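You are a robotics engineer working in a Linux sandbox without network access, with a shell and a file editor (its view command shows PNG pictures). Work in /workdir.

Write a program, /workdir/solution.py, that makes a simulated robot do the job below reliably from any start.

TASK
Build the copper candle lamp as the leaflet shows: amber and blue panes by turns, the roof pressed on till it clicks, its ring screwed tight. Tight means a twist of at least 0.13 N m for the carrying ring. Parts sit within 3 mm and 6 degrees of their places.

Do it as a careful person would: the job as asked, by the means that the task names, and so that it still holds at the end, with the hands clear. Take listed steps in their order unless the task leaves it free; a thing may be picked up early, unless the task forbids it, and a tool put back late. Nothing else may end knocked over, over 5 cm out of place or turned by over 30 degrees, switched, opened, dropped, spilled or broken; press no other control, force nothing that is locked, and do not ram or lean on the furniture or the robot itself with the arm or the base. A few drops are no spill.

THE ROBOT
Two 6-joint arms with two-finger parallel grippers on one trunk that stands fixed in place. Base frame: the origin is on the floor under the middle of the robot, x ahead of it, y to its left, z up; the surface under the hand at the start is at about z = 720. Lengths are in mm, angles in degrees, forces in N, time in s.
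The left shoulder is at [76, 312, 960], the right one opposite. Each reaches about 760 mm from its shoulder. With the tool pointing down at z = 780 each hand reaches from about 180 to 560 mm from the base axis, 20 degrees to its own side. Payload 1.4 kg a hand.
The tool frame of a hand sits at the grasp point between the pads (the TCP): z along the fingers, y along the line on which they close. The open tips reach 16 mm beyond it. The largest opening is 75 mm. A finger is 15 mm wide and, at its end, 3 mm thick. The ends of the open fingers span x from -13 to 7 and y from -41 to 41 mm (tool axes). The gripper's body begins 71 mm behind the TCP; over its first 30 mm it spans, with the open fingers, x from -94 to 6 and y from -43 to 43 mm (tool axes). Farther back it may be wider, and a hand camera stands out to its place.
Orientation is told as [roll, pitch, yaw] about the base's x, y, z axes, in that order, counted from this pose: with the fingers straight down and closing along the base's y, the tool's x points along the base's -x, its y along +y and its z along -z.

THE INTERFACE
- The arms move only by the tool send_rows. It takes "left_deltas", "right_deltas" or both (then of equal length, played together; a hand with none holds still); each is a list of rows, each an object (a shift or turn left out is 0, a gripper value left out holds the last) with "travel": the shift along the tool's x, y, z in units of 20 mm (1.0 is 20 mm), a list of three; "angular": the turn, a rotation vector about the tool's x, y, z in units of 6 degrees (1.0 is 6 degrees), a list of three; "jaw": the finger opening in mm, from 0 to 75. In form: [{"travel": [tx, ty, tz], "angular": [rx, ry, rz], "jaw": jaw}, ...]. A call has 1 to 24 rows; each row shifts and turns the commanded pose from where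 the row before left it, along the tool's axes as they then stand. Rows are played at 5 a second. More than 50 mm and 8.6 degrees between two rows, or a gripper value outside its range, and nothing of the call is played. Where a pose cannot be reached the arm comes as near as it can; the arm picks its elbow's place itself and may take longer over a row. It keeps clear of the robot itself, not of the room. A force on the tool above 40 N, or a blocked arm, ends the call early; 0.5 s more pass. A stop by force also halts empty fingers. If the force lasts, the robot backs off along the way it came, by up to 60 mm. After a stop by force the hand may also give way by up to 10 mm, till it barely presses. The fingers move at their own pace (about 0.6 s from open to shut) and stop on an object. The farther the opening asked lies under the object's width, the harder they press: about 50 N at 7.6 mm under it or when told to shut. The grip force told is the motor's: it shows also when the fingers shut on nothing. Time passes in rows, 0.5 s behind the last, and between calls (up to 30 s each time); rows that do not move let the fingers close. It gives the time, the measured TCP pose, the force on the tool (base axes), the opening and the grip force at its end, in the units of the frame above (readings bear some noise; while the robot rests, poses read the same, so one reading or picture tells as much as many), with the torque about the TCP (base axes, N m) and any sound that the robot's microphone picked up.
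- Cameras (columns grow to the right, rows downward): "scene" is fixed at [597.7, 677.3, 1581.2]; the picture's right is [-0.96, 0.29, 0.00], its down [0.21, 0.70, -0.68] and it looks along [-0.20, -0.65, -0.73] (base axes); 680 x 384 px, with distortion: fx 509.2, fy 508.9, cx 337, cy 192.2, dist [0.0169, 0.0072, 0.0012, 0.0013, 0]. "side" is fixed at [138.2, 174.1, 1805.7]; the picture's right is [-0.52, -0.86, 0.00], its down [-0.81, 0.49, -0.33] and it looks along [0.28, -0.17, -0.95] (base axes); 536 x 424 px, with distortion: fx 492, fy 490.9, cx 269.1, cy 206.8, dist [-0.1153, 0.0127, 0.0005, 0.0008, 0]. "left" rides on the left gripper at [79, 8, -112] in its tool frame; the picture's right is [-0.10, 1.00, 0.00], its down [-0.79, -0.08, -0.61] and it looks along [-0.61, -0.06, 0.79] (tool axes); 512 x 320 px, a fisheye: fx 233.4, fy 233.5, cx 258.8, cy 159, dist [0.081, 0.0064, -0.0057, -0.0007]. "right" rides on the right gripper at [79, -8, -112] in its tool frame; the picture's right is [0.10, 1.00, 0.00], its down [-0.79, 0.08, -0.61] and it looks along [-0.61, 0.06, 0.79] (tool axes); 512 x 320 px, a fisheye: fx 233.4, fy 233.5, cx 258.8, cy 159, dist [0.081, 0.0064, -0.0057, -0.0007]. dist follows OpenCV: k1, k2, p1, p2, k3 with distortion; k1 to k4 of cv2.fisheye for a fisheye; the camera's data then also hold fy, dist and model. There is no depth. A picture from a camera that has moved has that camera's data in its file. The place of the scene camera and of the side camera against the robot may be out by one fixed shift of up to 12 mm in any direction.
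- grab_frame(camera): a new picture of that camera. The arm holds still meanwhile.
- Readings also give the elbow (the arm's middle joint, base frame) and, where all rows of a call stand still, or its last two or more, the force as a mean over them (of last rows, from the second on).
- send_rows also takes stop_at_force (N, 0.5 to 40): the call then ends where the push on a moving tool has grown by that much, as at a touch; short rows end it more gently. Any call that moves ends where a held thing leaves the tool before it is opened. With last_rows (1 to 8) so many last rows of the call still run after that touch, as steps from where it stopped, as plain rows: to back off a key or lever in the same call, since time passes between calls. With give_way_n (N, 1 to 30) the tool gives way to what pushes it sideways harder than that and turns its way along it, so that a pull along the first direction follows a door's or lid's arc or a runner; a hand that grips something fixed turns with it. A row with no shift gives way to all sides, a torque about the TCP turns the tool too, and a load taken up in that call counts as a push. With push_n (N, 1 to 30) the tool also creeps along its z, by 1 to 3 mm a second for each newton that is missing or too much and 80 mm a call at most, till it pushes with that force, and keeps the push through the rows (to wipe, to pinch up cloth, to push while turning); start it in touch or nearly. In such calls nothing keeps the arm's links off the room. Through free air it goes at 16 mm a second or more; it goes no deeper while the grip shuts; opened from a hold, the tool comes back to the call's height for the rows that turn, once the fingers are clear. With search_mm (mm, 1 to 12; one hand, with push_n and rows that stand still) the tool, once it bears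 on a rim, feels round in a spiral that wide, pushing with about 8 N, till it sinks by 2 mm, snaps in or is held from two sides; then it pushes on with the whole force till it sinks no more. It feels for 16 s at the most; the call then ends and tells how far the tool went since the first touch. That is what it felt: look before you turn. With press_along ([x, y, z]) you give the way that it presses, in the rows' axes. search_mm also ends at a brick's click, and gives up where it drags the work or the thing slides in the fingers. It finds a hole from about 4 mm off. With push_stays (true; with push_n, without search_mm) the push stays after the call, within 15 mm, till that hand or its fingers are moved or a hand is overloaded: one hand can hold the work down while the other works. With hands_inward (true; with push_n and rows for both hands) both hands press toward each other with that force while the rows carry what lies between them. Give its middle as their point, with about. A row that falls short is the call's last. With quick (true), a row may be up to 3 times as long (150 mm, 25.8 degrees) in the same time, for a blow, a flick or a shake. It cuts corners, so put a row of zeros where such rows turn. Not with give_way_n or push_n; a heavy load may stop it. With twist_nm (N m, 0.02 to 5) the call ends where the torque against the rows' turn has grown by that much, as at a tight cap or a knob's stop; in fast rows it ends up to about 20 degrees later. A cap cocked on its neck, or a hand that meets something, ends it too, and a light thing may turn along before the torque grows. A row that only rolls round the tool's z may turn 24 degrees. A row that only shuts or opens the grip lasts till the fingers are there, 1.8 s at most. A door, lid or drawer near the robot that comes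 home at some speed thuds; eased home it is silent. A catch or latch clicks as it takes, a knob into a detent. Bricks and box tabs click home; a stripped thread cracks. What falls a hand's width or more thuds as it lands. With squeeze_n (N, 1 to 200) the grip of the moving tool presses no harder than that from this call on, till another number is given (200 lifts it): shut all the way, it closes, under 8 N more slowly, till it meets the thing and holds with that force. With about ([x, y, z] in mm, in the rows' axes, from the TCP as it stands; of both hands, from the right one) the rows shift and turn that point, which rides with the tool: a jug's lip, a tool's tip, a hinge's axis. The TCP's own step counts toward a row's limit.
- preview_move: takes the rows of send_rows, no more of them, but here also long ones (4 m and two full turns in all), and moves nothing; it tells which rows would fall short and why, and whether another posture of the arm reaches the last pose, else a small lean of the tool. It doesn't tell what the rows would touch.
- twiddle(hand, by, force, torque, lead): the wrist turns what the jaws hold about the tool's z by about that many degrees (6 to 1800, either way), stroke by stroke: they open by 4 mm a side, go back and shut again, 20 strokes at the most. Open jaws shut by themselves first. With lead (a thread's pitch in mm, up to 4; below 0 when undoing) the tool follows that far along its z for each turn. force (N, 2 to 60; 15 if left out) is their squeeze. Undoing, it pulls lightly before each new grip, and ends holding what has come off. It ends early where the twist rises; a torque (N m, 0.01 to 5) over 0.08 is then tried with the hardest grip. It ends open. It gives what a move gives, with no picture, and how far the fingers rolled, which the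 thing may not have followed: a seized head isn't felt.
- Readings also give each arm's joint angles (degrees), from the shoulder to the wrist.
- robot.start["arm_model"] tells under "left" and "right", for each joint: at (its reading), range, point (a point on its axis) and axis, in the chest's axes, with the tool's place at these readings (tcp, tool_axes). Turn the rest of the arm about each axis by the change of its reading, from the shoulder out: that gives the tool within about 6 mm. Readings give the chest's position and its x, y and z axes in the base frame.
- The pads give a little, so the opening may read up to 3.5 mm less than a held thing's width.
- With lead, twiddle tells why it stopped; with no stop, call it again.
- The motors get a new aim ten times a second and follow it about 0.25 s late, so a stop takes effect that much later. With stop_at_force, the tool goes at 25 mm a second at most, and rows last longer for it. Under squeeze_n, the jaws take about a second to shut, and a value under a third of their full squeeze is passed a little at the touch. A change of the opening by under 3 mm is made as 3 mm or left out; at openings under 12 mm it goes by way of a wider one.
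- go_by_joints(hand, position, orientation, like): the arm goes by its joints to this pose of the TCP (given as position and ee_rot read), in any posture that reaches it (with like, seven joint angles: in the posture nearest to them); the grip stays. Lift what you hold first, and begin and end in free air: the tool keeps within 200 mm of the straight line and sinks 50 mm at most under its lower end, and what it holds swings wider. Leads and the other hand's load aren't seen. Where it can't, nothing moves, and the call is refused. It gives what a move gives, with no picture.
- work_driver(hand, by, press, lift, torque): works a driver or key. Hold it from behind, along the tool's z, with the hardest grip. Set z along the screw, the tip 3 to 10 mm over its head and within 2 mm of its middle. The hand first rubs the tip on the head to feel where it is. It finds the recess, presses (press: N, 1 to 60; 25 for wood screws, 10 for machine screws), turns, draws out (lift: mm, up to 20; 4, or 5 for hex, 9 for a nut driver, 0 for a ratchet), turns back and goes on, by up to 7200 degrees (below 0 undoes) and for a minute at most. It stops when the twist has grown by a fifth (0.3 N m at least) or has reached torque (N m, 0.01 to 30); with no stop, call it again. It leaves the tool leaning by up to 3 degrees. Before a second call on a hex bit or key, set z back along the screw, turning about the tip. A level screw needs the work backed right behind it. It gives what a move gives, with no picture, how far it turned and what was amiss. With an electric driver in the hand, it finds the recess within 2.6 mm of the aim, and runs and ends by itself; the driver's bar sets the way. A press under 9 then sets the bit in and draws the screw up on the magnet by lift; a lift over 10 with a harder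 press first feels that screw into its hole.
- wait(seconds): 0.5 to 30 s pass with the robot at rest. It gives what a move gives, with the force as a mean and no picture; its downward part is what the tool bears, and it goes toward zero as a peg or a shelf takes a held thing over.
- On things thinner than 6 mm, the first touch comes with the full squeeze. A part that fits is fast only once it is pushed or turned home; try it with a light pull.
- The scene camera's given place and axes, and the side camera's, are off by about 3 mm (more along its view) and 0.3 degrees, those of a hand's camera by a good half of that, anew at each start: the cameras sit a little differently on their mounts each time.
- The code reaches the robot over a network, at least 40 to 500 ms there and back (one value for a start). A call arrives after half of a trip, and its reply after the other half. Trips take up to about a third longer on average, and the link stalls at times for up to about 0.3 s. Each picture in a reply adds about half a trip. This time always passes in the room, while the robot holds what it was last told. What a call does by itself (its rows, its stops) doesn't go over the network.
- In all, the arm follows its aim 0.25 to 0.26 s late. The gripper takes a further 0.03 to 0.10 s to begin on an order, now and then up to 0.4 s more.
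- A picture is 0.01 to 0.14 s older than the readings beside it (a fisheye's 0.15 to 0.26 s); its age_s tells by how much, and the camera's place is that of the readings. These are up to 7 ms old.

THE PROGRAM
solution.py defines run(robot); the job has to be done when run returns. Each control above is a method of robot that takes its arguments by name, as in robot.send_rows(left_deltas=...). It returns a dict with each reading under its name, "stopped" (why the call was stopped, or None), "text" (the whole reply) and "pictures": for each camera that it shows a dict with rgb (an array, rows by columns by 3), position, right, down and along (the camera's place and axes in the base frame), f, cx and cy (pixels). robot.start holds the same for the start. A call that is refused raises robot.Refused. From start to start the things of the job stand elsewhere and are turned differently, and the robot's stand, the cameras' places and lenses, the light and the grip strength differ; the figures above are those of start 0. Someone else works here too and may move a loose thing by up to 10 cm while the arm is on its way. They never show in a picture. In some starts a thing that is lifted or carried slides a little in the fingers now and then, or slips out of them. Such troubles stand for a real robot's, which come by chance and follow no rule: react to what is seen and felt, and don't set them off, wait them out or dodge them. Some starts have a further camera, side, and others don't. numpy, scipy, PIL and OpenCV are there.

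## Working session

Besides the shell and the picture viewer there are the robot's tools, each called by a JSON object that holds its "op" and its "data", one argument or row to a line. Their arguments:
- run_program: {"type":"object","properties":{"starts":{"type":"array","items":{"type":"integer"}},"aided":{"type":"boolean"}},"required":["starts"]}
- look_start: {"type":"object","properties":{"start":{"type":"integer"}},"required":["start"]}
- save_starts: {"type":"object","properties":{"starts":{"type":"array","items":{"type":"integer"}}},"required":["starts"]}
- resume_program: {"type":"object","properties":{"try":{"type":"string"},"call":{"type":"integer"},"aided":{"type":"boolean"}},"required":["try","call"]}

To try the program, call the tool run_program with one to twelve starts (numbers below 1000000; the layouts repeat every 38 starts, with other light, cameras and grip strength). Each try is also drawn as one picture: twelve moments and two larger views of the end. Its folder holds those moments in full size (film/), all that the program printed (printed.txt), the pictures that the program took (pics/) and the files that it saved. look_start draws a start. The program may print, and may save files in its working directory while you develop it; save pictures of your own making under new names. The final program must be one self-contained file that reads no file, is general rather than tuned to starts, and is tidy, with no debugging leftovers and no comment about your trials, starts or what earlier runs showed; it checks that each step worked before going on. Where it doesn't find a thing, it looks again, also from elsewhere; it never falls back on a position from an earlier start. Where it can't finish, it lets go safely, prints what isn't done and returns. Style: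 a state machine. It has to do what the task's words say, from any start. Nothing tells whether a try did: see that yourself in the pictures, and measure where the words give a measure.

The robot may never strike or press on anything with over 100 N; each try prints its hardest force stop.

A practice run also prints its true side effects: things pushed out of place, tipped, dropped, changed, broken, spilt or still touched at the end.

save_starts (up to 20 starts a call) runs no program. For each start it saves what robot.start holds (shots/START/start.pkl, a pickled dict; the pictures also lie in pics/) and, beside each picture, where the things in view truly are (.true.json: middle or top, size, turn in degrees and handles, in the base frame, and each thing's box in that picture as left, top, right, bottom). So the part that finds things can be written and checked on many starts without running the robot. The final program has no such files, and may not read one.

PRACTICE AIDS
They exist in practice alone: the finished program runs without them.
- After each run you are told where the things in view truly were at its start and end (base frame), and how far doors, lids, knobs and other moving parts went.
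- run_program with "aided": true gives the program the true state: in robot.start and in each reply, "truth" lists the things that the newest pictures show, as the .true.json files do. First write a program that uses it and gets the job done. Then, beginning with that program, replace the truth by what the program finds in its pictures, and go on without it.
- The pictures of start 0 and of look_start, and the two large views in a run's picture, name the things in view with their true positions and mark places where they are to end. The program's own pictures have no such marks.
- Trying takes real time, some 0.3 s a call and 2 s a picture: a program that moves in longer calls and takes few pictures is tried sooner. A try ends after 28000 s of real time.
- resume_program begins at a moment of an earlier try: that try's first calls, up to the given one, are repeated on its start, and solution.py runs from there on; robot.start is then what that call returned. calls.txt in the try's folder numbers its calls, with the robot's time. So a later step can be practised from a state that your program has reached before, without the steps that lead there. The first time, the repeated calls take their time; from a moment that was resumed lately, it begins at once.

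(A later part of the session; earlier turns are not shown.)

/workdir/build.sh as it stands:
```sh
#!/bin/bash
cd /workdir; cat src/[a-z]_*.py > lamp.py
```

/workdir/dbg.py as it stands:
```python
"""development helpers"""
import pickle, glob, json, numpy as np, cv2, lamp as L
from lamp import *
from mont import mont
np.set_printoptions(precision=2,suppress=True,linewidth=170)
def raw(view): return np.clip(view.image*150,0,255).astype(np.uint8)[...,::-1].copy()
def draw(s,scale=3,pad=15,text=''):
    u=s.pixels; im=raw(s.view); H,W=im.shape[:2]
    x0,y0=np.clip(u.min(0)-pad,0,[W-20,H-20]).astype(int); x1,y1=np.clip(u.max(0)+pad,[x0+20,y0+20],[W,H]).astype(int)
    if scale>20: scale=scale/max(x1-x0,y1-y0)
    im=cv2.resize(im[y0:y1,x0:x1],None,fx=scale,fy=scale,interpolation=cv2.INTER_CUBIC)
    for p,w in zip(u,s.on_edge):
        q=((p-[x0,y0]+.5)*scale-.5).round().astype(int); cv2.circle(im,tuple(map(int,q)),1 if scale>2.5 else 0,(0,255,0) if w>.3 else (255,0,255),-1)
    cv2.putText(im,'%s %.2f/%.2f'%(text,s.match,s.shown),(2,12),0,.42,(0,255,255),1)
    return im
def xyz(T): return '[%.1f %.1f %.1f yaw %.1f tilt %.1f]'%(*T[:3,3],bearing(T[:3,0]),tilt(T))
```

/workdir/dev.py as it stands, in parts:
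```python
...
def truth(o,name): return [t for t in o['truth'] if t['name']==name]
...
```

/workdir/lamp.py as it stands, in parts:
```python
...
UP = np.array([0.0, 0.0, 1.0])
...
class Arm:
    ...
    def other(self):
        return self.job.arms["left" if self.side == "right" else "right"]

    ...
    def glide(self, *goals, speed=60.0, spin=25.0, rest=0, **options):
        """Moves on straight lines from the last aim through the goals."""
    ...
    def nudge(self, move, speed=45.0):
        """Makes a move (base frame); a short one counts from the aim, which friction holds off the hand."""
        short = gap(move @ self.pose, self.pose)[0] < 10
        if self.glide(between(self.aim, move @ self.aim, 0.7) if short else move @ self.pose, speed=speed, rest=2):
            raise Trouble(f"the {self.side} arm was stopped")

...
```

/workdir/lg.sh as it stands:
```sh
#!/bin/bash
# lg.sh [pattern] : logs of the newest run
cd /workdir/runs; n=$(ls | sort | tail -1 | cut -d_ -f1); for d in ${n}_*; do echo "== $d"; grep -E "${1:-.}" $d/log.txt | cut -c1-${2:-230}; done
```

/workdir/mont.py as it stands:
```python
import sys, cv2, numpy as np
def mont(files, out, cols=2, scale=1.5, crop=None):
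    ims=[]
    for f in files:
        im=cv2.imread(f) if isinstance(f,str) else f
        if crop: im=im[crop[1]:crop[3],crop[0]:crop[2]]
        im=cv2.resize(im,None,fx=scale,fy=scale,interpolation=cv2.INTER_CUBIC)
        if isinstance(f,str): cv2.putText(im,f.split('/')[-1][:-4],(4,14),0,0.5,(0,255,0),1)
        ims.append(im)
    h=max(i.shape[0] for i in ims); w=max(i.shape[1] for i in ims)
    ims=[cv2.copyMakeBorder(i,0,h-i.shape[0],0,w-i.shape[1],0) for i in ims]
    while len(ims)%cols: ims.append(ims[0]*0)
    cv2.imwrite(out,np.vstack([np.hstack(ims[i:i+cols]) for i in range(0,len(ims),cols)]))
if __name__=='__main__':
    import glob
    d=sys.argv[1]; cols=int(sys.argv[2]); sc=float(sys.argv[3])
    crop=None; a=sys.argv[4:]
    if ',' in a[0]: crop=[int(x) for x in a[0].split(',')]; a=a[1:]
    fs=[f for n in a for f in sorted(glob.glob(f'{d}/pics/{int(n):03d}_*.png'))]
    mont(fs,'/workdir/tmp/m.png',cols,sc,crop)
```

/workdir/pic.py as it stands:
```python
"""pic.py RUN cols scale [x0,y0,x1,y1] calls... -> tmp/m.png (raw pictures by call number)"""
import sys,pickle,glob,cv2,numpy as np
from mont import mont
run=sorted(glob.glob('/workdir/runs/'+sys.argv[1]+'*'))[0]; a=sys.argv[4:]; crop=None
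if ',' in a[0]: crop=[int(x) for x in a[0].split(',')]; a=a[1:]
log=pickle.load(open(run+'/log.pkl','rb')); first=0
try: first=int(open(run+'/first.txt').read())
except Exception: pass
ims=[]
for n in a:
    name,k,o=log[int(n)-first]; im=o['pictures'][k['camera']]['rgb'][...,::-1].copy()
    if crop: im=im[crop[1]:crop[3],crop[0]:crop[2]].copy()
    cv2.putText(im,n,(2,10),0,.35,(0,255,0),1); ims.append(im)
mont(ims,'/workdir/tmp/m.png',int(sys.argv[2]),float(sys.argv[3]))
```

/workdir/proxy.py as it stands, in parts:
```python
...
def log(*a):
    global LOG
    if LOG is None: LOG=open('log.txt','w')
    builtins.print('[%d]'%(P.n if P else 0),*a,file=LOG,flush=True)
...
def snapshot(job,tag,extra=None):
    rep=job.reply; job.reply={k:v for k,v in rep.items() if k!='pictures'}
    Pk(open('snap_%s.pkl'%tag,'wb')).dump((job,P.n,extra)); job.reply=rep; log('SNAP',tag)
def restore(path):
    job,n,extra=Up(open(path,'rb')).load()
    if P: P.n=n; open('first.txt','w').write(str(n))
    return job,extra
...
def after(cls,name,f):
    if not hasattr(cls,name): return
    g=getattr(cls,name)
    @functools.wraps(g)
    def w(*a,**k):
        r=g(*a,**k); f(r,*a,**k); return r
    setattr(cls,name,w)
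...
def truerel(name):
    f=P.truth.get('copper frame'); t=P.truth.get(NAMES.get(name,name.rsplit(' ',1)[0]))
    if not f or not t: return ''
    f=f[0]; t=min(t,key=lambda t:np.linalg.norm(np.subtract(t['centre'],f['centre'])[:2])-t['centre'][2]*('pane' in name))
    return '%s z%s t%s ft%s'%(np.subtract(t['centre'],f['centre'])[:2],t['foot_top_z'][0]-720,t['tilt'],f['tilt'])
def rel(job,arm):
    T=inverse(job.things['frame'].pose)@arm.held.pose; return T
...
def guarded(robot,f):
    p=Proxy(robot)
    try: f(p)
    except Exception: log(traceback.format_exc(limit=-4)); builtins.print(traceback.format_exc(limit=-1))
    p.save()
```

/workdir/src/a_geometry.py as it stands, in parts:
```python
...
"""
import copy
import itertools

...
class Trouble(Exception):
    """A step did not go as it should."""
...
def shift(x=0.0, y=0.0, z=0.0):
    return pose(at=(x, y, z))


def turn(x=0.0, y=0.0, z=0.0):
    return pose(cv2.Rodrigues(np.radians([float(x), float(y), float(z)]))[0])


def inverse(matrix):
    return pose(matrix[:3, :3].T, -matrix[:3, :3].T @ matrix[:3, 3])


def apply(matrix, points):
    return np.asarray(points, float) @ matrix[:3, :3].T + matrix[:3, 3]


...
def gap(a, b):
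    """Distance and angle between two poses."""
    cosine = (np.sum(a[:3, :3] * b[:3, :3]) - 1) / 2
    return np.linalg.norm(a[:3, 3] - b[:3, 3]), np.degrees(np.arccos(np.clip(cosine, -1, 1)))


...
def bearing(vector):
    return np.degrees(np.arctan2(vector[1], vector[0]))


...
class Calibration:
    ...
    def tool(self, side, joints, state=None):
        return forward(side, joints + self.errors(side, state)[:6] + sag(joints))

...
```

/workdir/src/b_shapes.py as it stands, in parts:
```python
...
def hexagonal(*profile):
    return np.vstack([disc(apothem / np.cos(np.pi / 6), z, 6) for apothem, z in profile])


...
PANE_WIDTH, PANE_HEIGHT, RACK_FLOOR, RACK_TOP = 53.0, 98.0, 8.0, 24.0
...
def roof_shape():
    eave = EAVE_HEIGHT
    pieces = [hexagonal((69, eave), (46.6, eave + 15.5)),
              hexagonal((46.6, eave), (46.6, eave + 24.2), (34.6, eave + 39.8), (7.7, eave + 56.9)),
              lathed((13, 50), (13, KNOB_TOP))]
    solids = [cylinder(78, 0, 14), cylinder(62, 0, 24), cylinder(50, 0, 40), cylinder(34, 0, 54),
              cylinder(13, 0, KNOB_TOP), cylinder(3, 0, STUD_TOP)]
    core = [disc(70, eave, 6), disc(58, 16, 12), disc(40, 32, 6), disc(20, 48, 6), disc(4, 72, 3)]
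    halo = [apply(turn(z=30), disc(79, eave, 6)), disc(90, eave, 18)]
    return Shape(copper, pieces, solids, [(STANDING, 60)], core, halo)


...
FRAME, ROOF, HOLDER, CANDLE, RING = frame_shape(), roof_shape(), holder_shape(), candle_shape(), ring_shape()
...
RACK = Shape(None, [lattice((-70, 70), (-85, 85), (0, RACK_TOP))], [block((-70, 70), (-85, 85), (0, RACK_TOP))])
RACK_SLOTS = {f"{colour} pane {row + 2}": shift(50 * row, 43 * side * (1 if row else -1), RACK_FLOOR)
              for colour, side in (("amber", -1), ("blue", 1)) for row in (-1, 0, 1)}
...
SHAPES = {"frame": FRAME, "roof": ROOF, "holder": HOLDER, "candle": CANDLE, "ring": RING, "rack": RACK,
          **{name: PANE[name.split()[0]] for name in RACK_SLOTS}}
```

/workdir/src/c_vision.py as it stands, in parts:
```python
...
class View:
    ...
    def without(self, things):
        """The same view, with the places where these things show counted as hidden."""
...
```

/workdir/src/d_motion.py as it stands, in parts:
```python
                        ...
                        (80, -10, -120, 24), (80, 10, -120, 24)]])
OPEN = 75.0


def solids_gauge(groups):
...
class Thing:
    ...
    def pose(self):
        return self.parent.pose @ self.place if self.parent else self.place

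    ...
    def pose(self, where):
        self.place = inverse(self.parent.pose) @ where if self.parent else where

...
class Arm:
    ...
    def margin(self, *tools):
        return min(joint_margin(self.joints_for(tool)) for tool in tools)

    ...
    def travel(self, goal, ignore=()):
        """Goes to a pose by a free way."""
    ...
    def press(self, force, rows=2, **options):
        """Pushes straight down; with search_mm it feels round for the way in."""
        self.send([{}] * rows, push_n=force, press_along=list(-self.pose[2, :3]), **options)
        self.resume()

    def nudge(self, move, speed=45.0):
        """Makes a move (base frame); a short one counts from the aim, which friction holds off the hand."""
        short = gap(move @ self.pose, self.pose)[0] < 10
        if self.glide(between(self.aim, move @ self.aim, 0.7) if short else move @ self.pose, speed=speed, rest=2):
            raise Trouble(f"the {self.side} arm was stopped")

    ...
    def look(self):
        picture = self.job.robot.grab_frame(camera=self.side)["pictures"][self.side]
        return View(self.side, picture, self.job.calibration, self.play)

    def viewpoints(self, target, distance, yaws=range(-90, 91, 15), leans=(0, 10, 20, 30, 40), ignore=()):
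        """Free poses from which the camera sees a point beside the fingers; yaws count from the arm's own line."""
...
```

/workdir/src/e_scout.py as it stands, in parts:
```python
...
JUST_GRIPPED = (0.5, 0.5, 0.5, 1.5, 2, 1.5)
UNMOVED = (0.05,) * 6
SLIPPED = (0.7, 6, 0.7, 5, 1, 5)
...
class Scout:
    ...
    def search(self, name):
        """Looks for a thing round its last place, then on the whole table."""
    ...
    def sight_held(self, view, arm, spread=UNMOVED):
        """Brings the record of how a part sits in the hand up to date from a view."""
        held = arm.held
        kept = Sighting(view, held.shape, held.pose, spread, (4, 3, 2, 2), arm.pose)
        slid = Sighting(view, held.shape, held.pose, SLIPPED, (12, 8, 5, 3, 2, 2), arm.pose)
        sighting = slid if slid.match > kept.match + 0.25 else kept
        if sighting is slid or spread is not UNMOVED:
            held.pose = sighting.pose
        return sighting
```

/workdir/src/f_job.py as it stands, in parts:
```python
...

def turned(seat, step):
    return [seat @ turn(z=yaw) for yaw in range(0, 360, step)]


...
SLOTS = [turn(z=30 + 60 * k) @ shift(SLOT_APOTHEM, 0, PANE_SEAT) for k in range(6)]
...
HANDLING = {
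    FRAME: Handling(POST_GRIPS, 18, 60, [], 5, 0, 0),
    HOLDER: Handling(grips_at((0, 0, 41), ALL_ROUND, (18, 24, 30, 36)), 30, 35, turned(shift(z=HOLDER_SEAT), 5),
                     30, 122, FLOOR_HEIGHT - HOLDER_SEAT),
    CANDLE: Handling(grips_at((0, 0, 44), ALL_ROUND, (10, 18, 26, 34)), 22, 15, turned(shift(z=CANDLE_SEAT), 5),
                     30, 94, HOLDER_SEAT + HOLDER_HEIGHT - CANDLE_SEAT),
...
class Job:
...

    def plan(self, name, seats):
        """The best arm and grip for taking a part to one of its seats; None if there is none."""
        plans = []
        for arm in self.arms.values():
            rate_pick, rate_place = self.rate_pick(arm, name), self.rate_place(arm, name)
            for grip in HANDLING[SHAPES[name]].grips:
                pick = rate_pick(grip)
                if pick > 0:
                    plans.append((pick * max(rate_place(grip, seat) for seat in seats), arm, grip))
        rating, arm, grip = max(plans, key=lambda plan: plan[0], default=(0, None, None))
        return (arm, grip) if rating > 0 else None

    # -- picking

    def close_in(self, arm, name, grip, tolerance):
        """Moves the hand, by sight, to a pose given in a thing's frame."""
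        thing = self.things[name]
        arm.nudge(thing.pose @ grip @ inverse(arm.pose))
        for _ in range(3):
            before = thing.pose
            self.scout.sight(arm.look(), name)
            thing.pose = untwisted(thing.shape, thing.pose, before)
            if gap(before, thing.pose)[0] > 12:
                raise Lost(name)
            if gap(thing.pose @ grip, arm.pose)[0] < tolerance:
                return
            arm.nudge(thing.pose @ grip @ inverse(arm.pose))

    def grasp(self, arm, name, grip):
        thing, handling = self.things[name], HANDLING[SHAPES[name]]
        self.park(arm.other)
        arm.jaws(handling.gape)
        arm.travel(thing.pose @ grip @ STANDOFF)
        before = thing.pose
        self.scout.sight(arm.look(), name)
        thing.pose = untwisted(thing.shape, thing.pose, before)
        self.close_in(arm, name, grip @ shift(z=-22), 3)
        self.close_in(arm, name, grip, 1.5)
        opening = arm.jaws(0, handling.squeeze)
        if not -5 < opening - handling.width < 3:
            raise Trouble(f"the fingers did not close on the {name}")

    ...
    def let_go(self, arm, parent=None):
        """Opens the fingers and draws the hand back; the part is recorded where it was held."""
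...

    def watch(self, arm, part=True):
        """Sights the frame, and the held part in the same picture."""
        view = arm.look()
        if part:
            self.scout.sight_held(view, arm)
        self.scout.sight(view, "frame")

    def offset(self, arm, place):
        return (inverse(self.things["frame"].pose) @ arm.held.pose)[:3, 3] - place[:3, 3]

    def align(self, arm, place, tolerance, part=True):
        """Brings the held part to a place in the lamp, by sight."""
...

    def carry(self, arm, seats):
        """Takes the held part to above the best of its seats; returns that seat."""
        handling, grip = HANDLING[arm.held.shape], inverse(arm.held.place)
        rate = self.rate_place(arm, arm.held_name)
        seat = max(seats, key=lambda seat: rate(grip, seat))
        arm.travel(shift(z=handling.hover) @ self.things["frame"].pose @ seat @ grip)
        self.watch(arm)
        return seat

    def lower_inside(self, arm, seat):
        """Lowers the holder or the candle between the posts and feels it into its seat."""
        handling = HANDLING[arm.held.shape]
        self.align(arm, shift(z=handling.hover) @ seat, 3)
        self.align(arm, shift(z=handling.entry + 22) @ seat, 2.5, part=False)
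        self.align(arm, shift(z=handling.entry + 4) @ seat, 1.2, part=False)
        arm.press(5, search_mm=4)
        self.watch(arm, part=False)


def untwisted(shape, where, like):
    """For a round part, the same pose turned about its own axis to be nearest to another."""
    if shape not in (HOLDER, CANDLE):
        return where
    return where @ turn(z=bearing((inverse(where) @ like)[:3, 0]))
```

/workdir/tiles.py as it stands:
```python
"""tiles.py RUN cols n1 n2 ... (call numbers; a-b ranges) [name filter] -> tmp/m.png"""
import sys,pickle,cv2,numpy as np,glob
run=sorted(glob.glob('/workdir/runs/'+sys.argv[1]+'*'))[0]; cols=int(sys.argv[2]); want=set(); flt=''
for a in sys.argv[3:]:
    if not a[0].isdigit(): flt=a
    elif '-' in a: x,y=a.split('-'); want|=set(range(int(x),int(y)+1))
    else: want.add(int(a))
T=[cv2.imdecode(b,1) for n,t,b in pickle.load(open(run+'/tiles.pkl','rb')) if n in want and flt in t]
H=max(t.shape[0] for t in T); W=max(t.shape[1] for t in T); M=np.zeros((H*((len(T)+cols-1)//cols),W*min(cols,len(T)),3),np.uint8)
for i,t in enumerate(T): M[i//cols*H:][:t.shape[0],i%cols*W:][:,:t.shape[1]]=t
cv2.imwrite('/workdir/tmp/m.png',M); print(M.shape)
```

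```bash
cd /workdir
python3 - <<'E'
p='/workdir/src/f_job.py'; s=open(p).read()
a=s.index("    def plan(self"); b=s.index("    # -- picking")
s=s[:a]+'''    def plan(self, name, seats):
        """The best way of taking a part to one of its seats."""
        plans = [Plan()]
        for arm in self.arms.values():
            rate_pick, rate_place = self.rate_pick(arm, name), self.rate_place(arm, name)
            for grip in HANDLING[SHAPES[name]].grips:
                pick = rate_pick(grip)
                if pick > 0:
                    plans.append(Plan(pick * max(rate_place(grip, seat) for seat in seats), name, arm, grip, seats))
        return max(plans, key=lambda plan: plan.rating)

    def plan_panes(self):
        """The plan for the next pane, rated by the hardest of all that are left."""
        frame, schemes = self.things["frame"], []
        filled = {round((bearing(thing.place[:3, 3]) - 30) / 60) % 6: name for name, thing in self.things.items()
                  if thing.parent is frame and name in RACK_SLOTS}
        left = [name for name in RACK_SLOTS if name not in filled.values()]
        plans = {(name, k): self.plan(name, [SLOTS[k], SLOTS[k] @ turn(z=180)]) for name in left for k in range(6) if k not in filled}
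        for order in itertools.permutations(set(range(6)) - set(filled)):
            if len({(k + ("blue" in name)) % 2 for k, name in [*zip(order, left), *filled.items()]}) == 1:
                schemes.append([plans[pair] for pair in zip(left, order)])
        best = max(schemes, key=lambda scheme: sorted(plan.rating for plan in scheme))
        return best[0]._replace(rating=min(plan.rating for plan in best))

'''+s[b:]
s=s.replace('''def turned(seat''','''Plan = collections.namedtuple("Plan", "rating name arm grip seats", defaults=(0, None, None, None, None))


def turned(seat''')
s=s.replace('''            if gap(thing.pose @ grip, arm.pose)[0] < tolerance:
                return
''','''            if np.linalg.norm((inverse(arm.pose) @ thing.pose @ grip)[:3, 3] * [0.7, 1, 0.6]) < tolerance:
                return
''')
s=s.replace("self.close_in(arm, name, grip, 1.5)","self.close_in(arm, name, grip, 1.8)")
s=s.replace('''    def watch(self, arm, part=True):
        """Sights the frame, and the held part in the same picture."""
        view = arm.look()
        if part:
            self.scout.sight_held(view, arm)
''','''    def watch(self, arm, part=True):
        """Sights the frame, and the held part in the same picture."""
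        observed = arm.held.shape in (ROOF, RING)
        view = (arm.other if observed else arm).look()
        if part:
            self.scout.sight_held(view, arm, FROM_OTHER_HAND if observed else UNMOVED)
''')
s=s.replace('''        arm.travel(shift(z=handling.hover) @ self.things["frame"].pose @ seat @ grip)
''','''        arm.travel(shift(z=handling.hover) @ self.things["frame"].pose @ seat @ grip)
        if arm.held.shape in (ROOF, RING):
            self.post_observer(arm, apply(self.things["frame"].pose @ seat, (0, 0, 0)))
''')
s=s.replace('''    def carry(self''','''    def post_observer(self, arm, target):
        """Sets the other hand where its camera sees a point from the side."""
        observer = arm.other
        for distance in (220, 260, 310, 370):
            spots = observer.viewpoints(target, distance, leans=(35, 45, 55))
            if spots:
                across = arm.pose[:3, 1]
                return observer.travel(max(spots, key=lambda tool: abs(tool[:3, 2] @ across) + tool[2, 2] + observer.margin(tool) / 100))
        raise Trouble(f"the {observer.side} hand finds no place to watch from")

    def carry(self''')
open(p,'w').write(s)
p='/workdir/src/e_scout.py'; s=open(p).read()
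s=s.replace("UNMOVED =","FROM_OTHER_HAND = (1.5, 1.5, 1.5, 4, 4, 4)\nUNMOVED =")
open(p,'w').write(s)
p='/workdir/src/a_geometry.py'; s=open(p).read()
s=s.replace("import copy\n","import collections\nimport copy\n")
open(p,'w').write(s)
p='/workdir/src/d_motion.py'; s=open(p).read()
s=s.replace("if short else move @ self.pose,","if short else shift(z=-TRAIL) @ move @ self.pose,")
s=s.replace("OPEN = 75.0\n","OPEN = 75.0\nTRAIL = 2.0\n")
open(p,'w').write(s)
p='/workdir/src/b_shapes.py'; s=open(p).read()
s=s.replace('''RACK_SLOTS = {f"{colour} pane {row + 2}": shift(50 * row, 43 * side * (1 if row else -1), RACK_FLOOR)''','''RACK_SLOTS = {f"{colour} pane {row + 2}": shift(50 * row, 43 * side * (1 if row else -1), RACK_FLOOR)''')
open(p,'w').write(s)
E
cat > solution.py <<'E'
import sys; sys.path.insert(0,'/workdir')
from proxy import *
def retry(j,f):
    for k in range(3):
        try: return f()
        except Lost as e: log(e); j.scout.search(e.name)
def go(p):
  j,_=restore('/workdir/runs/011_start0/snap_fetched.pkl')
  for k in range(6):
    def f():
            q=j.plan_panes(); log('plan',q.name,round(q.rating,2),q.arm.side,xyz(j.things[q.name].pose@q.grip)); j.pick(q.arm,q.name,q.grip); return q
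    q=retry(j,f); arm=q.arm; h=HANDLING[SHAPES[q.name]]; seat=retry(j,lambda:j.carry(arm,q.seats))
    j.align(arm,shift(z=h.entry+4)@seat,1.2)
    arm.press(3,search_mm=3); j.watch(arm); log('AFTER',j.offset(arm,seat),j.reply['text'].split('\n')[-1][:0],set(j.reply)-set(p.start))
    j.let_go(arm,j.things['frame']); j.things[q.name].place=seat; arm.look(); log('TRUE',[(t['centre'],t['tilt']) for t in p.truth[q.name[:-2]]])
  snapshot(j,'panes')
  q=j.plan('roof',HANDLING[ROOF].seats); log('plan',q.name,round(q.rating,2),q.arm.side,xyz(j.things[q.name].pose@q.grip)); j.pick(q.arm,q.name,q.grip)
  seat=j.carry(q.arm,q.seats); snapshot(j,'roof',seat)
def run(robot): guarded(robot,go)
E
./build.sh
```

```text
(no output)
```

{"op": "resume_program", "data": {
  "try": "011_start0",
  "call": 128,
  "aided": true
}}

```text
start 0: the program ran to its end; ended at 501 s after 163 calls; force stops 0; side effects: tl roof is still touched; picture: runs/013_start0/film.png
truly, at the start (base frame, mm): copper frame middle [460.0, -56.0, 780.0], turned -146.0 degrees; candle holder middle [440.0, -229.0, 743.0], turned 93.0 degrees; short candle middle [370.0, 97.0, 750.0], turned 65.0 degrees; amber pane middle [509.0, 236.0, 777.0], turned -113.0 degrees; blue pane middle [474.0, 157.0, 777.0], turned -113.0 degrees; amber pane middle [520.0, 137.0, 777.0], turned -113.0 degrees; blue pane middle [554.0, 216.0, 777.0], turned -113.0 degrees; amber pane middle [600.0, 196.0, 777.0], turned -113.0 degrees; blue pane middle [566.0, 117.0, 777.0], turned -113.0 degrees; copper roof middle [572.0, -253.0, 765.0], turned -90.0 degrees; carrying ring middle [460.0, -386.0, 728.0], turned 161.0 degrees; button peg middle [440.0, 440.0, 748.0], turned 180.0 degrees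; button peg middle [490.0, 440.0, 748.0], turned 180.0 degrees; cedar rail middle [545.0, 440.0, 801.0], turned -90.0 degrees; drilled stile middle [390.0, 700.0, 738.0], turned -90.0 degrees; rail rack middle [525.0, 440.0, 733.0], turned -90.0 degrees
truly, at the end (base frame, mm): copper frame middle [379.0, 45.0, 780.0], turned -129.0 degrees; candle holder middle [380.0, 44.0, 756.0], turned 100.0 degrees; short candle middle [381.0, 44.0, 792.0], turned 63.0 degrees; amber pane middle [430.0, 63.0, 789.0], turned -69.0 degrees; blue pane middle [329.0, 25.0, 789.0], turned -69.0 degrees; amber pane middle [371.0, -9.0, 789.0], turned 171.0 degrees; blue pane middle [388.0, 98.0, 789.0], turned 171.0 degrees; amber pane middle [360.0, 64.0, 785.0], turned -144.0 degrees; blue pane middle [421.0, 10.0, 789.0], turned -129.0 degrees; copper roof middle [378.0, 39.0, 902.0], turned -68.0 degrees; carrying ring middle [460.0, -386.0, 728.0], turned 161.0 degrees; pane rack middle [537.0, 176.0, 732.0], turned -113.0 degrees; button peg middle [440.0, 440.0, 748.0], turned 180.0 degrees; button peg middle [490.0, 440.0, 748.0], turned 180.0 degrees; cedar rail middle [545.0, 440.0, 801.0], turned -90.0 degrees; rail rack middle [525.0, 440.0, 733.0], turned -90.0 degrees
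```

```bash
cd /workdir; ./lg.sh 'STOP|SOUND|roof|^[^[]|^[^ ]* [a-zA-Z]' 150 | sed 's/array//'; ./lg.sh | tail -4
```

```text
== 013_start0
[128] plan amber pane 1 0.49 left [585.1 205.9 822.0 yaw 158.4 tilt 148.3]
[155] AFTER [ 0.67 -7.12 35.39]  {'right_mean force', 'the left tool went since the first touch', 'left_mean force', "left joints allow a turn about t
[158] TRUE [([509.0, 236.0, 777.0], 0), ([520.0, 137.0, 777.0], 0), ([364.0, 68.0, 785.0], 27)]
[158] plan amber pane 2 0.5 left [508.3 143.7 823.8 yaw 158.4 tilt 164.3]
[180] AFTER [ 1.59  0.84 34.05]  {'right_mean force', 'left_mean force', "left joints allow a turn about the tool's z of"}
[183] TRUE [([509.0, 236.0, 777.0], 0), ([370.0, -9.0, 789.0], 0), ([364.0, 68.0, 785.0], 27)]
[183] plan amber pane 3 0.49 left [492.7 242.3 823.4 yaw 158.4 tilt 156.3]
[205] AFTER [ 2.75  0.69 18.56]  {'right_mean force', 'left_mean force', "left joints allow a turn about the tool's z of"}
[208] TRUE [([430.0, 63.0, 789.0], 0), ([371.0, -9.0, 789.0], 0), ([364.0, 68.0, 785.0], 27)]
[208] plan blue pane 1 0.49 left [554.1 125.6 822.8 yaw 158.4 tilt 156.3]
[226] AFTER [ 0.13 -0.5  52.  ]  {'right_mean force', 'the left tool went since the first touch', 'left_mean force', "left joints allow a turn about t
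[229] TRUE [([474.0, 157.0, 777.0], 0), ([554.0, 216.0, 777.0], 0), ([421.0, 10.0, 789.0], 0)]
[229] plan blue pane 2 0.49 left [539.9 223.7 823.8 yaw 158.4 tilt 164.3]
[251] AFTER [ 1.91  1.52 26.37]  {'right_mean force', 'the left tool went since the first touch', 'left_mean force', "left joints allow a turn about t
[254] TRUE [([474.0, 157.0, 777.0], 0), ([388.0, 98.0, 789.0], 0), ([421.0, 10.0, 789.0], 0)]
[254] plan blue pane 3 0.52 left [461.8 162.0 824.1 yaw 158.4 tilt 164.3]
[272] AFTER [-0.48  0.63 29.98]  {'right_mean force', 'left_mean force', "left joints allow a turn about the tool's z of"}
[275] TRUE [([329.0, 25.0, 789.0], 0), ([388.0, 98.0, 789.0], 0), ([421.0, 10.0, 789.0], 0)]
[275] SNAP panes
[275] plan roof 1.0 right [567.8 -246.7 798.9 yaw -158.9 tilt 134.9]
[279]   see roof 0.83/0.66 [570.1 -248.6 720.5 yaw 30.7 tilt 0.5] [572.0, -253.0, 765.0] y-90.0 t0
[281]   see roof 0.74/0.70 [571.2 -247.9 720.6 yaw 30.4 tilt 0.5] [572.0, -253.0, 765.0] y-90.0 t0
[283]   see roof 0.77/0.68 [571.0 -247.7 720.9 yaw 30.3 tilt 0.6] [572.0, -253.0, 765.0] y-90.0 t0
[285]   see roof 0.59/0.68 [571.0 -247.6 721.1 yaw 30.2 tilt 0.6] [572.0, -253.0, 765.0] y-90.0 t0
[288]   see held roof 0.63/0.64 ('grip', ([16.2, -0.3, 27.3]), 'tilt 2.0') 
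[291]   see held roof 0.36/0.83 ('grip', ([17.3,  3.7, 31.5]), 'tilt 1.6') 
[291] SNAP roof
[291]   see held roof 0.36/0.83 ('grip', array([17.3,  3.7, 31.5]), 'tilt 1.6') 
[291]   see frame 0.75/0.37 [374.5 53.6 719.3 yaw 52.9 tilt 0.2] [379.0, 45.0, 780.0] y-129.0 t0
[291]   rel [-6.6 -4.4 138.0 yaw 0.0 tilt 1.7] F [0.7, 0.6, -1.3] lag [ 0.3 -3.2 -1.6] true [-1. -6.] z135.0 t1 ft0
[291] SNAP roof
```

```bash
cd /workdir; python3 - <<'E'
import pickle
log=pickle.load(open('runs/013_start0/log.pkl','rb'))
for i,(n,k,o) in enumerate(log):
    if 'search_mm' in k: print(i+128,round(o['clock']-[x for x in log[:i] if x[0]=='send_rows'][-1][2]['clock'],1),[l for l in o['text'].split('\n') if 'first touch' in l], o['left_force'])
E
grep -E '^\[(15[0-5]|22[2-6]|24[7-9]|25[01])\]   rel' runs/013_start0/log.txt | cut -c1-150; python3 pic.py 013_start0 2 1.7 100,0,420,260 153 155 288 291; cp tmp/m.png tmp/b.png;  python3 tiles.py 013_start0 4 288 291; cp tmp/m.png tmp/a.png; cat > vcat.py <<'E'
import cv2,numpy as np
L=[cv2.imread('/workdir/tmp/%s.png'%n) for n in 'ab']; W=max(x.shape[1] for x in L)
cv2.imwrite('/workdir/tmp/m.png',np.vstack([cv2.copyMakeBorder(x,0,0,0,W-x.shape[1],0) for x in L]))
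E
python3 vcat.py
```

```text
154 14.0 ['the left tool went since the first touch: [3.9, 0.5, -65.7]'] [-0.6, -2.6, 2.4]
179 13.0 [] [-2.6, 2.7, 0.6]
204 13.0 [] [-1.9, 0.1, 1.7]
225 14.4 ['the left tool went since the first touch: [-2.4, 2.6, -48.3]'] [1.1, -1.4, 2.6]
250 19.6 ['the left tool went since the first touch: [-0.4, -0.1, -19.0]'] [-0.8, 0.9, 0.9]
271 13.0 [] [-0.6, 0.1, 1.0]
[151]   rel [1.3 52.8 123.9 yaw 90.4 tilt 0.1] F [0.9, -2.0, -0.3] lag [-0.7  0.8  0.1] true [-40.  35.] z123.0 t1 ft0
[153]   rel [0.7 53.4 123.4 yaw 90.3 tilt 0.1] F [1.6, -0.6, 0.7] lag [-0.2  0.9 -0.3] true [-41.  35.] z122.0 t1 ft0
[155]   rel [0.7 46.5 55.4 yaw 89.7 tilt 2.4] F [-0.6, -2.6, 2.4] lag [0. 0. 0.] true [-35.  31.] z54.0 t4 ft0
[222]   rel [-0.8 -52.1 125.6 yaw 90.0 tilt 0.6] F [-0.2, 0.1, -1.3] lag [-1.  -0.3 -1.3] true [ 42. -35.] z125.0 t0 ft0
[224]   rel [-0.5 -53.7 124.5 yaw 90.2 tilt 0.1] F [2.9, -3.1, 0.7] lag [-1.2 -0.7 -1.1] true [ 43. -35.] z124.0 t0 ft0
[226]   rel [0.1 -54.1 72.0 yaw 89.8 tilt 1.5] F [1.1, -1.4, 2.6] lag [0. 0. 0.] true [ 42. -33.] z72.0 t1 ft0
[247]   rel [43.2 27.7 135.7 yaw 31.2 tilt 0.4] F [3.4, -1.2, 0.2] lag [ 0.2 -0.2  2. ] true [ 6. 49.] z135.0 t0 ft0
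[249]   rel [46.2 27.6 125.9 yaw 30.2 tilt 0.3] F [-0.8, 0.0, 1.2] lag [-1.2  0.4  3.7] true [ 8. 52.] z125.0 t0 ft0
[251]   rel [48.3 28.3 46.4 yaw 30.7 tilt 1.2] F [-0.8, 0.9, 0.9] lag [0. 0. 0.] true [ 9. 53.] z45.0 t1 ft0
(232, 990, 3)
```

View /workdir/tmp/m.png

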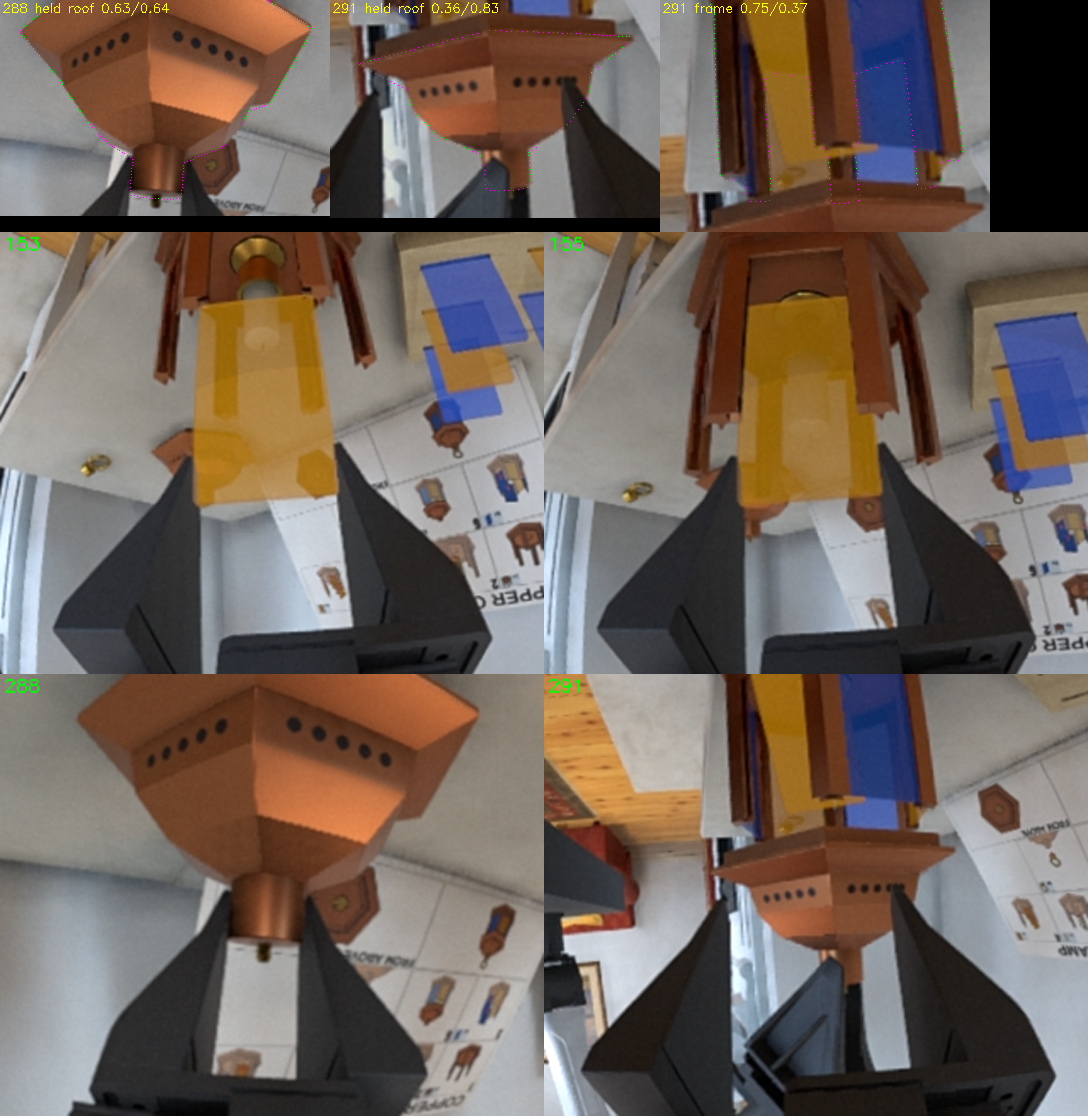

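```bash
cd /workdir
python3 - <<'E'
p='/workdir/src/f_job.py'; s=open(p).read()
s=s.replace('''def untwisted''','''    def slide_pane(self, arm, seat):
        """Finds the grooves with the pane's lower corners and lowers it as far as the fingers allow."""
        handling = HANDLING[arm.held.shape]
        for _ in range(8):
            self.align(arm, shift(z=handling.entry + 3) @ seat, 1.0)
            across, start = arm.held.pose[:3, 1], arm.aim
            height = self.offset(arm, seat)[2] - handling.entry
            wiggle = [(0, 0), (0, 3), (-1, 4), (1, 5), (-1.5, 6), (1.5, 7), (0, 8)]
            arm.glide(*[shift(*(aside * across - (height + down) * UP)) @ start for aside, down in wiggle], speed=15, rest=2)
            self.watch(arm)
            off = inverse(seat)[:3, :3] @ self.offset(arm, seat)
            if abs(off[0]) < 3 and off[2] < handling.entry - 3:
                break
            arm.glide(shift(z=3) @ start, speed=30)
        else:
            raise Trouble(f"the {arm.held_name} does not find its grooves")
        for height in (60, handling.drop):
            arm.nudge(self.things["frame"].pose @ shift(z=height) @ seat @ inverse(arm.held.pose))
            self.watch(arm)


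def untwisted''').replace("part=False)\n\n\n    def slide_pane","part=False)\n\n    def slide_pane")
open(p,'w').write(s)
E
cat > solution.py <<'E'
import sys; sys.path.insert(0,'/workdir')
from proxy import *
def retry(j,f):
    for k in range(3):
        try: return f()
        except Lost as e: log(e); j.scout.search(e.name)
def go(p):
  j,_=restore('/workdir/runs/011_start0/snap_fetched.pkl')
  for k in range(6):
    def f():
            q=j.plan_panes(); log('plan',q.name,round(q.rating,2),q.arm.side,xyz(j.things[q.name].pose@q.grip)); j.pick(q.arm,q.name,q.grip); return q
    q=retry(j,f); arm=q.arm; h=HANDLING[SHAPES[q.name]]; seat=retry(j,lambda:j.carry(arm,q.seats))
    j.slide_pane(arm,seat)
    j.let_go(arm,j.things['frame']); j.things[q.name].place=seat; arm.look(); log('TRUE',[(t['centre'],t['tilt']) for t in p.truth[q.name[:-2]]])
  snapshot(j,'panes')
  q=j.plan('roof',HANDLING[ROOF].seats); log('plan',q.name,round(q.rating,2),q.arm.side,xyz(j.things[q.name].pose@q.grip)); j.pick(q.arm,q.name,q.grip)
  seat=j.carry(q.arm,q.seats); snapshot(j,'roof',seat); arm=q.arm
  for dz in (25,25,20): arm.nudge(shift(z=dz)); j.watch(arm)
def wr(r,j,arm,*a,**k):
    if 'pane' in arm.held_name:
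        T=rel(j,arm); k=round((bearing(T[:3,3])-30)/60)%6; log('  slot',(inverse(SLOTS[k])@T)[:3,3].round(1))
after(Job,'watch',wr)
def run(robot): guarded(robot,go)
E
./build.sh
```

```text
(no output)
```

{"op": "resume_program", "data": {
  "try": "011_start0",
  "call": 128,
  "aided": true
}}

```text
start 0: the program ran to its end; ended at 458 s after 185 calls; force stops 0; side effects: tl roof is still touched; picture: runs/014_start0/film.png
truly, at the start (base frame, mm): copper frame middle [460.0, -56.0, 780.0], turned -146.0 degrees; candle holder middle [440.0, -229.0, 743.0], turned 93.0 degrees; short candle middle [370.0, 97.0, 750.0], turned 65.0 degrees; amber pane middle [509.0, 236.0, 777.0], turned -113.0 degrees; blue pane middle [474.0, 157.0, 777.0], turned -113.0 degrees; amber pane middle [520.0, 137.0, 777.0], turned -113.0 degrees; blue pane middle [554.0, 216.0, 777.0], turned -113.0 degrees; amber pane middle [600.0, 196.0, 777.0], turned -113.0 degrees; blue pane middle [566.0, 117.0, 777.0], turned -113.0 degrees; copper roof middle [572.0, -253.0, 765.0], turned -90.0 degrees; carrying ring middle [460.0, -386.0, 728.0], turned 161.0 degrees; button peg middle [440.0, 440.0, 748.0], turned 180.0 degrees; button peg middle [490.0, 440.0, 748.0], turned 180.0 degrees; cedar rail middle [545.0, 440.0, 801.0], turned -90.0 degrees; drilled stile middle [390.0, 700.0, 738.0], turned -90.0 degrees; rail rack middle [525.0, 440.0, 733.0], turned -90.0 degrees
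truly, at the end (base frame, mm): copper frame middle [379.0, 44.0, 780.0], turned -129.0 degrees; candle holder middle [380.0, 44.0, 756.0], turned 100.0 degrees; short candle middle [380.0, 44.0, 791.0], turned 64.0 degrees; amber pane middle [430.0, 64.0, 789.0], turned -69.0 degrees; blue pane middle [329.0, 25.0, 789.0], turned -69.0 degrees; amber pane middle [370.0, -9.0, 789.0], turned 171.0 degrees; blue pane middle [388.0, 97.0, 789.0], turned 171.0 degrees; amber pane middle [337.0, 78.0, 789.0], turned -129.0 degrees; blue pane middle [421.0, 10.0, 789.0], turned -129.0 degrees; copper roof middle [374.0, 29.0, 950.0], turned -68.0 degrees; carrying ring middle [460.0, -386.0, 728.0], turned 161.0 degrees; pane rack middle [537.0, 176.0, 732.0], turned -113.0 degrees; button peg middle [440.0, 440.0, 748.0], turned 180.0 degrees; cedar rail middle [545.0, 440.0, 801.0], turned -90.0 degrees; rail rack middle [525.0, 440.0, 733.0], turned -90.0 degrees; cedar rail middle [605.0, 440.0, 801.0], turned -90.0 degrees
```

```bash
cd /workdir; ./lg.sh 'STOP|SOUND|slot|^[^[]|^[^ ]* [a-zA-Z]' 110 | sed 's/array//; s/  */ /g' | awk '/slot/{sub(/.*slot/,""); printf "%s",$0; next}{print "\n" $0}' | grep -v '^$'; ./lg.sh | tail -9 | cut -c1-150; n=$(./lg.sh | tail -1 | sed 's/\[\([0-9]*\)\].*/\1/'); python3 pic.py 014_start0 2 2.6 150,0,370,170 $((n-6)) $n
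```

```text
== 014_start0
[128] plan amber pane 1 0.49 left [585.1 205.9 822.0 yaw 158.4 tilt 148.3]
 [ 1.6 -2.8 116.6] [ 0.2 0.1 103.5] [ 0. -0.4 91.1] [ 0.3 -0.6 61.6] [ 0.7 0.1 26.3]
[158] TRUE [([509.0, 236.0, 777.0], 0), ([520.0, 137.0, 777.0], 0), ([337.0, 78.0, 789.0], 0)]
[158] plan amber pane 2 0.5 left [508.3 143.7 823.8 yaw 158.4 tilt 164.3]
 [ -3. -2.7 114.9] [ -3.1 -2.3 102.2] [ -1.4 0.2 101.7] [ -0.9 0.3 102.2] [-1.4 0.2 92.8] [-1.7 -0.3 61.1] [ 2.5 2.3 21.3]
[187] TRUE [([508.0, 236.0, 777.0], 0), ([370.0, -9.0, 789.0], 0), ([337.0, 78.0, 789.0], 0)]
[187] plan amber pane 3 0.49 left [492.7 242.3 823.4 yaw 158.4 tilt 156.3]
 [ -3.8 -3.2 116.7] [ -0.4 1.2 102.5] [-0.2 1. 99.5] [-0.9 0.7 92.4] [-0.1 0.3 61.5] [ 2.2 2.2 24.2]
[214] TRUE [([430.0, 64.0, 789.0], 0), ([370.0, -9.0, 789.0], 0), ([337.0, 78.0, 789.0], 0)]
[214] plan blue pane 1 0.49 left [554.1 125.6 822.8 yaw 158.4 tilt 156.3]
 [ -3.4 -2.1 112.1] [ -1.4 0.4 105.3] [ -0. 0.4 105.2] [-0.1 0.2 92.1] [-0.7 -0.2 60.4] [-0.4 -0.4 26.7]
[239] TRUE [([474.0, 157.0, 777.0], 0), ([554.0, 216.0, 777.0], 0), ([421.0, 10.0, 789.0], 0)]
[239] plan blue pane 2 0.49 left [539.9 223.7 823.8 yaw 158.4 tilt 164.3]
 [ -1.2 1.5 115.1] [ 1.9 -1.4 103.7] [ 1.8 0.5 101.8] [ 0.3 -0.1 101.8] [ 0.9 0.1 92.2] [ 1.2 -0.3 61.9] [ 1.2 0. 28.9]
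[266] TRUE [([474.0, 157.0, 777.0], 0), ([388.0, 98.0, 789.0], 0), ([421.0, 10.0, 789.0], 0)]
[266] plan blue pane 3 0.52 left [461.8 162.0 824.1 yaw 158.4 tilt 164.3]
 [ 1.3 -3.4 113.3] [ -0. -0.5 101.5] [ 0.3 -0.1 91.1] [ 0.2 0.5 61.9] [ 0.7 1.1 26.4]
[289] TRUE [([329.0, 25.0, 789.0], 0), ([388.0, 97.0, 789.0], 0), ([421.0, 10.0, 789.0], 0)]
[289] SNAP panes
[289] plan roof 1.0 right [567.8 -246.7 798.9 yaw -158.9 tilt 134.9]
[307] SNAP roof
[309]   see held roof 0.40/0.77 ('grip', array([21.1,  5. , 33. ]), 'tilt 1.8') 
[309]   see frame 0.87/0.43 [374.3 53.8 718.0 yaw 52.9 tilt 0.4] [379.0, 44.0, 780.0] y-129.0 t0
[309]   rel [-10.6 -4.1 154.8 yaw -0.0 tilt 2.0] F [-0.3, 0.1, -3.3] lag [ 0.1 -2.5 -4.5] true [ -3. -10.] z150.0 t2 ft0
[311]   see held roof 0.37/0.68 ('grip', array([20.7,  5.6, 34.2]), 'tilt 2.0') 
[311]   see frame 0.85/0.45 [374.3 53.8 717.8 yaw 52.9 tilt 0.6] [379.0, 44.0, 780.0] y-129.0 t0
[311]   rel [-12.2 -3.7 172.9 yaw -0.3 tilt 2.3] F [-1.2, 0.2, -2.8] lag [-1.3 -2.4 -4.4] true [ -4. -13.] z167.0 t2 ft0
[313]   see held roof 0.30/0.67 ('grip', array([21.3,  6.2, 35.1]), 'tilt 2.7') 
[313]   see frame 0.86/0.45 [374.2 54.1 717.9 yaw 52.9 tilt 0.8] [379.0, 44.0, 780.0] y-129.0 t0
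[313]   rel [-14.7 -3.2 184.8 yaw -0.3 tilt 3.0] F [0.3, 0.0, -2.0] lag [-0.9 -2.1 -4.9] true [ -5. -15.] z180.0 t3 ft0
```

View /workdir/tmp/m.png

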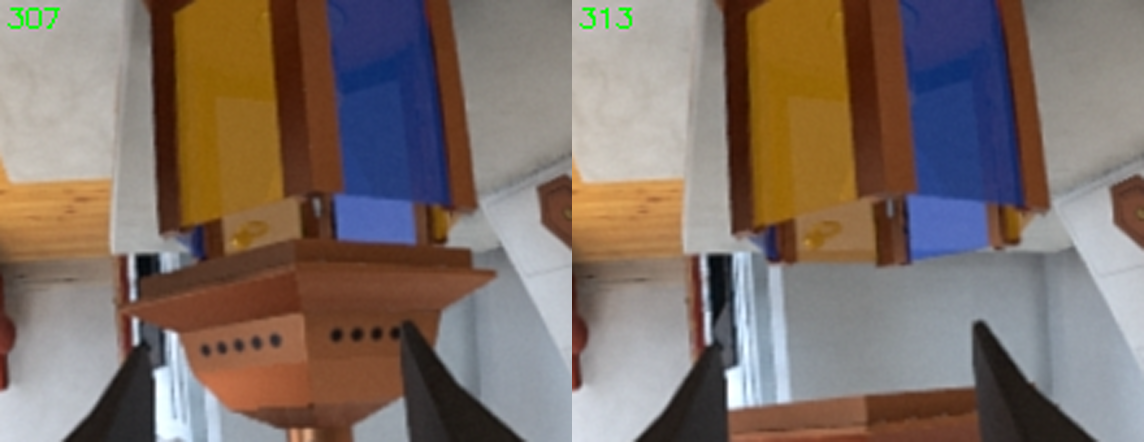

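```bash
cd /workdir
python3 - <<'E'
p='/workdir/src/b_shapes.py'; s=open(p).read()
s=s.replace("pieces = [hexagonal((69, eave), (46.6, eave + 15.5)),","pieces = [hexagonal((62, 0), (62, eave)), hexagonal((69, eave), (46.6, eave + 15.5)),")
open(p,'w').write(s)
p='/workdir/src/e_scout.py'; s=open(p).read()
s=s.replace('''        held = arm.held
        kept''','''        held = arm.held
        view = view.without([thing for thing in self.things.values() if thing.shape.colour is held.shape.colour is copper])
        kept''')
open(p,'w').write(s)
E
cat > solution.py <<'E'
import sys; sys.path.insert(0,'/workdir')
from proxy import *
def go(p):
  j,seat=restore('/workdir/runs/014_start0/snap_roof.pkl'); arm=j.arms['right']; h=HANDLING[ROOF]
  j.watch(arm); j.align(arm,shift(z=h.entry+12)@seat,2);  j.align(arm,shift(z=h.entry+4)@seat,1.2)
  def tell(): log([l for l in j.reply['text'].split('\n') if not l.startswith(('left_','right_','chest'))]); j.watch(arm)
  arm.press(5,search_mm=4); tell()
  for f in (12,20,28): arm.press(f,rows=8); tell()
  j.let_go(arm,j.things['frame']); arm.other.look(); log('TRUE',truerel('roof')); snapshot(j,'roofed')
def run(robot): guarded(robot,go)
E
./build.sh
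```

```text
(no output)
```

{"op": "resume_program", "data": {
  "try": "014_start0",
  "call": 307,
  "aided": true
}}

```text
start 0: the program ran to its end; ended at 469 s after 9 calls; force stops 0; side effects: tl roof is still touched; picture: runs/015_start0/film.png
truly, at the start (base frame, mm): copper frame middle [460.0, -56.0, 780.0], turned -146.0 degrees; candle holder middle [440.0, -229.0, 743.0], turned 93.0 degrees; short candle middle [370.0, 97.0, 750.0], turned 65.0 degrees; amber pane middle [509.0, 236.0, 777.0], turned -113.0 degrees; blue pane middle [474.0, 157.0, 777.0], turned -113.0 degrees; amber pane middle [520.0, 137.0, 777.0], turned -113.0 degrees; blue pane middle [554.0, 216.0, 777.0], turned -113.0 degrees; amber pane middle [600.0, 196.0, 777.0], turned -113.0 degrees; blue pane middle [566.0, 117.0, 777.0], turned -113.0 degrees; copper roof middle [572.0, -253.0, 765.0], turned -90.0 degrees; carrying ring middle [460.0, -386.0, 728.0], turned 161.0 degrees; button peg middle [440.0, 440.0, 748.0], turned 180.0 degrees; button peg middle [490.0, 440.0, 748.0], turned 180.0 degrees; cedar rail middle [545.0, 440.0, 801.0], turned -90.0 degrees; drilled stile middle [390.0, 700.0, 738.0], turned -90.0 degrees; rail rack middle [525.0, 440.0, 733.0], turned -90.0 degrees
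truly, at the end (base frame, mm): copper frame middle [379.0, 44.0, 780.0], turned -129.0 degrees; candle holder middle [380.0, 44.0, 756.0], turned 100.0 degrees; short candle middle [380.0, 44.0, 791.0], turned 64.0 degrees; amber pane middle [430.0, 64.0, 789.0], turned -69.0 degrees; blue pane middle [329.0, 25.0, 789.0], turned -69.0 degrees; amber pane middle [370.0, -9.0, 789.0], turned 171.0 degrees; blue pane middle [388.0, 97.0, 789.0], turned 171.0 degrees; amber pane middle [337.0, 78.0, 789.0], turned -129.0 degrees; blue pane middle [421.0, 10.0, 789.0], turned -129.0 degrees; copper roof middle [380.0, 45.0, 878.0], turned -69.0 degrees; carrying ring middle [460.0, -386.0, 728.0], turned 161.0 degrees; pane rack middle [537.0, 176.0, 732.0], turned -113.0 degrees; button peg middle [440.0, 440.0, 748.0], turned 180.0 degrees; button peg middle [490.0, 440.0, 748.0], turned 180.0 degrees; cedar rail middle [545.0, 440.0, 801.0], turned -90.0 degrees; rail rack middle [525.0, 440.0, 733.0], turned -90.0 degrees
Traceback (most recent call last):
  File "/workdir/lamp.py", line 1067, in sight
    raise Lost(name)
lamp.Lost: the frame is not where it was
```

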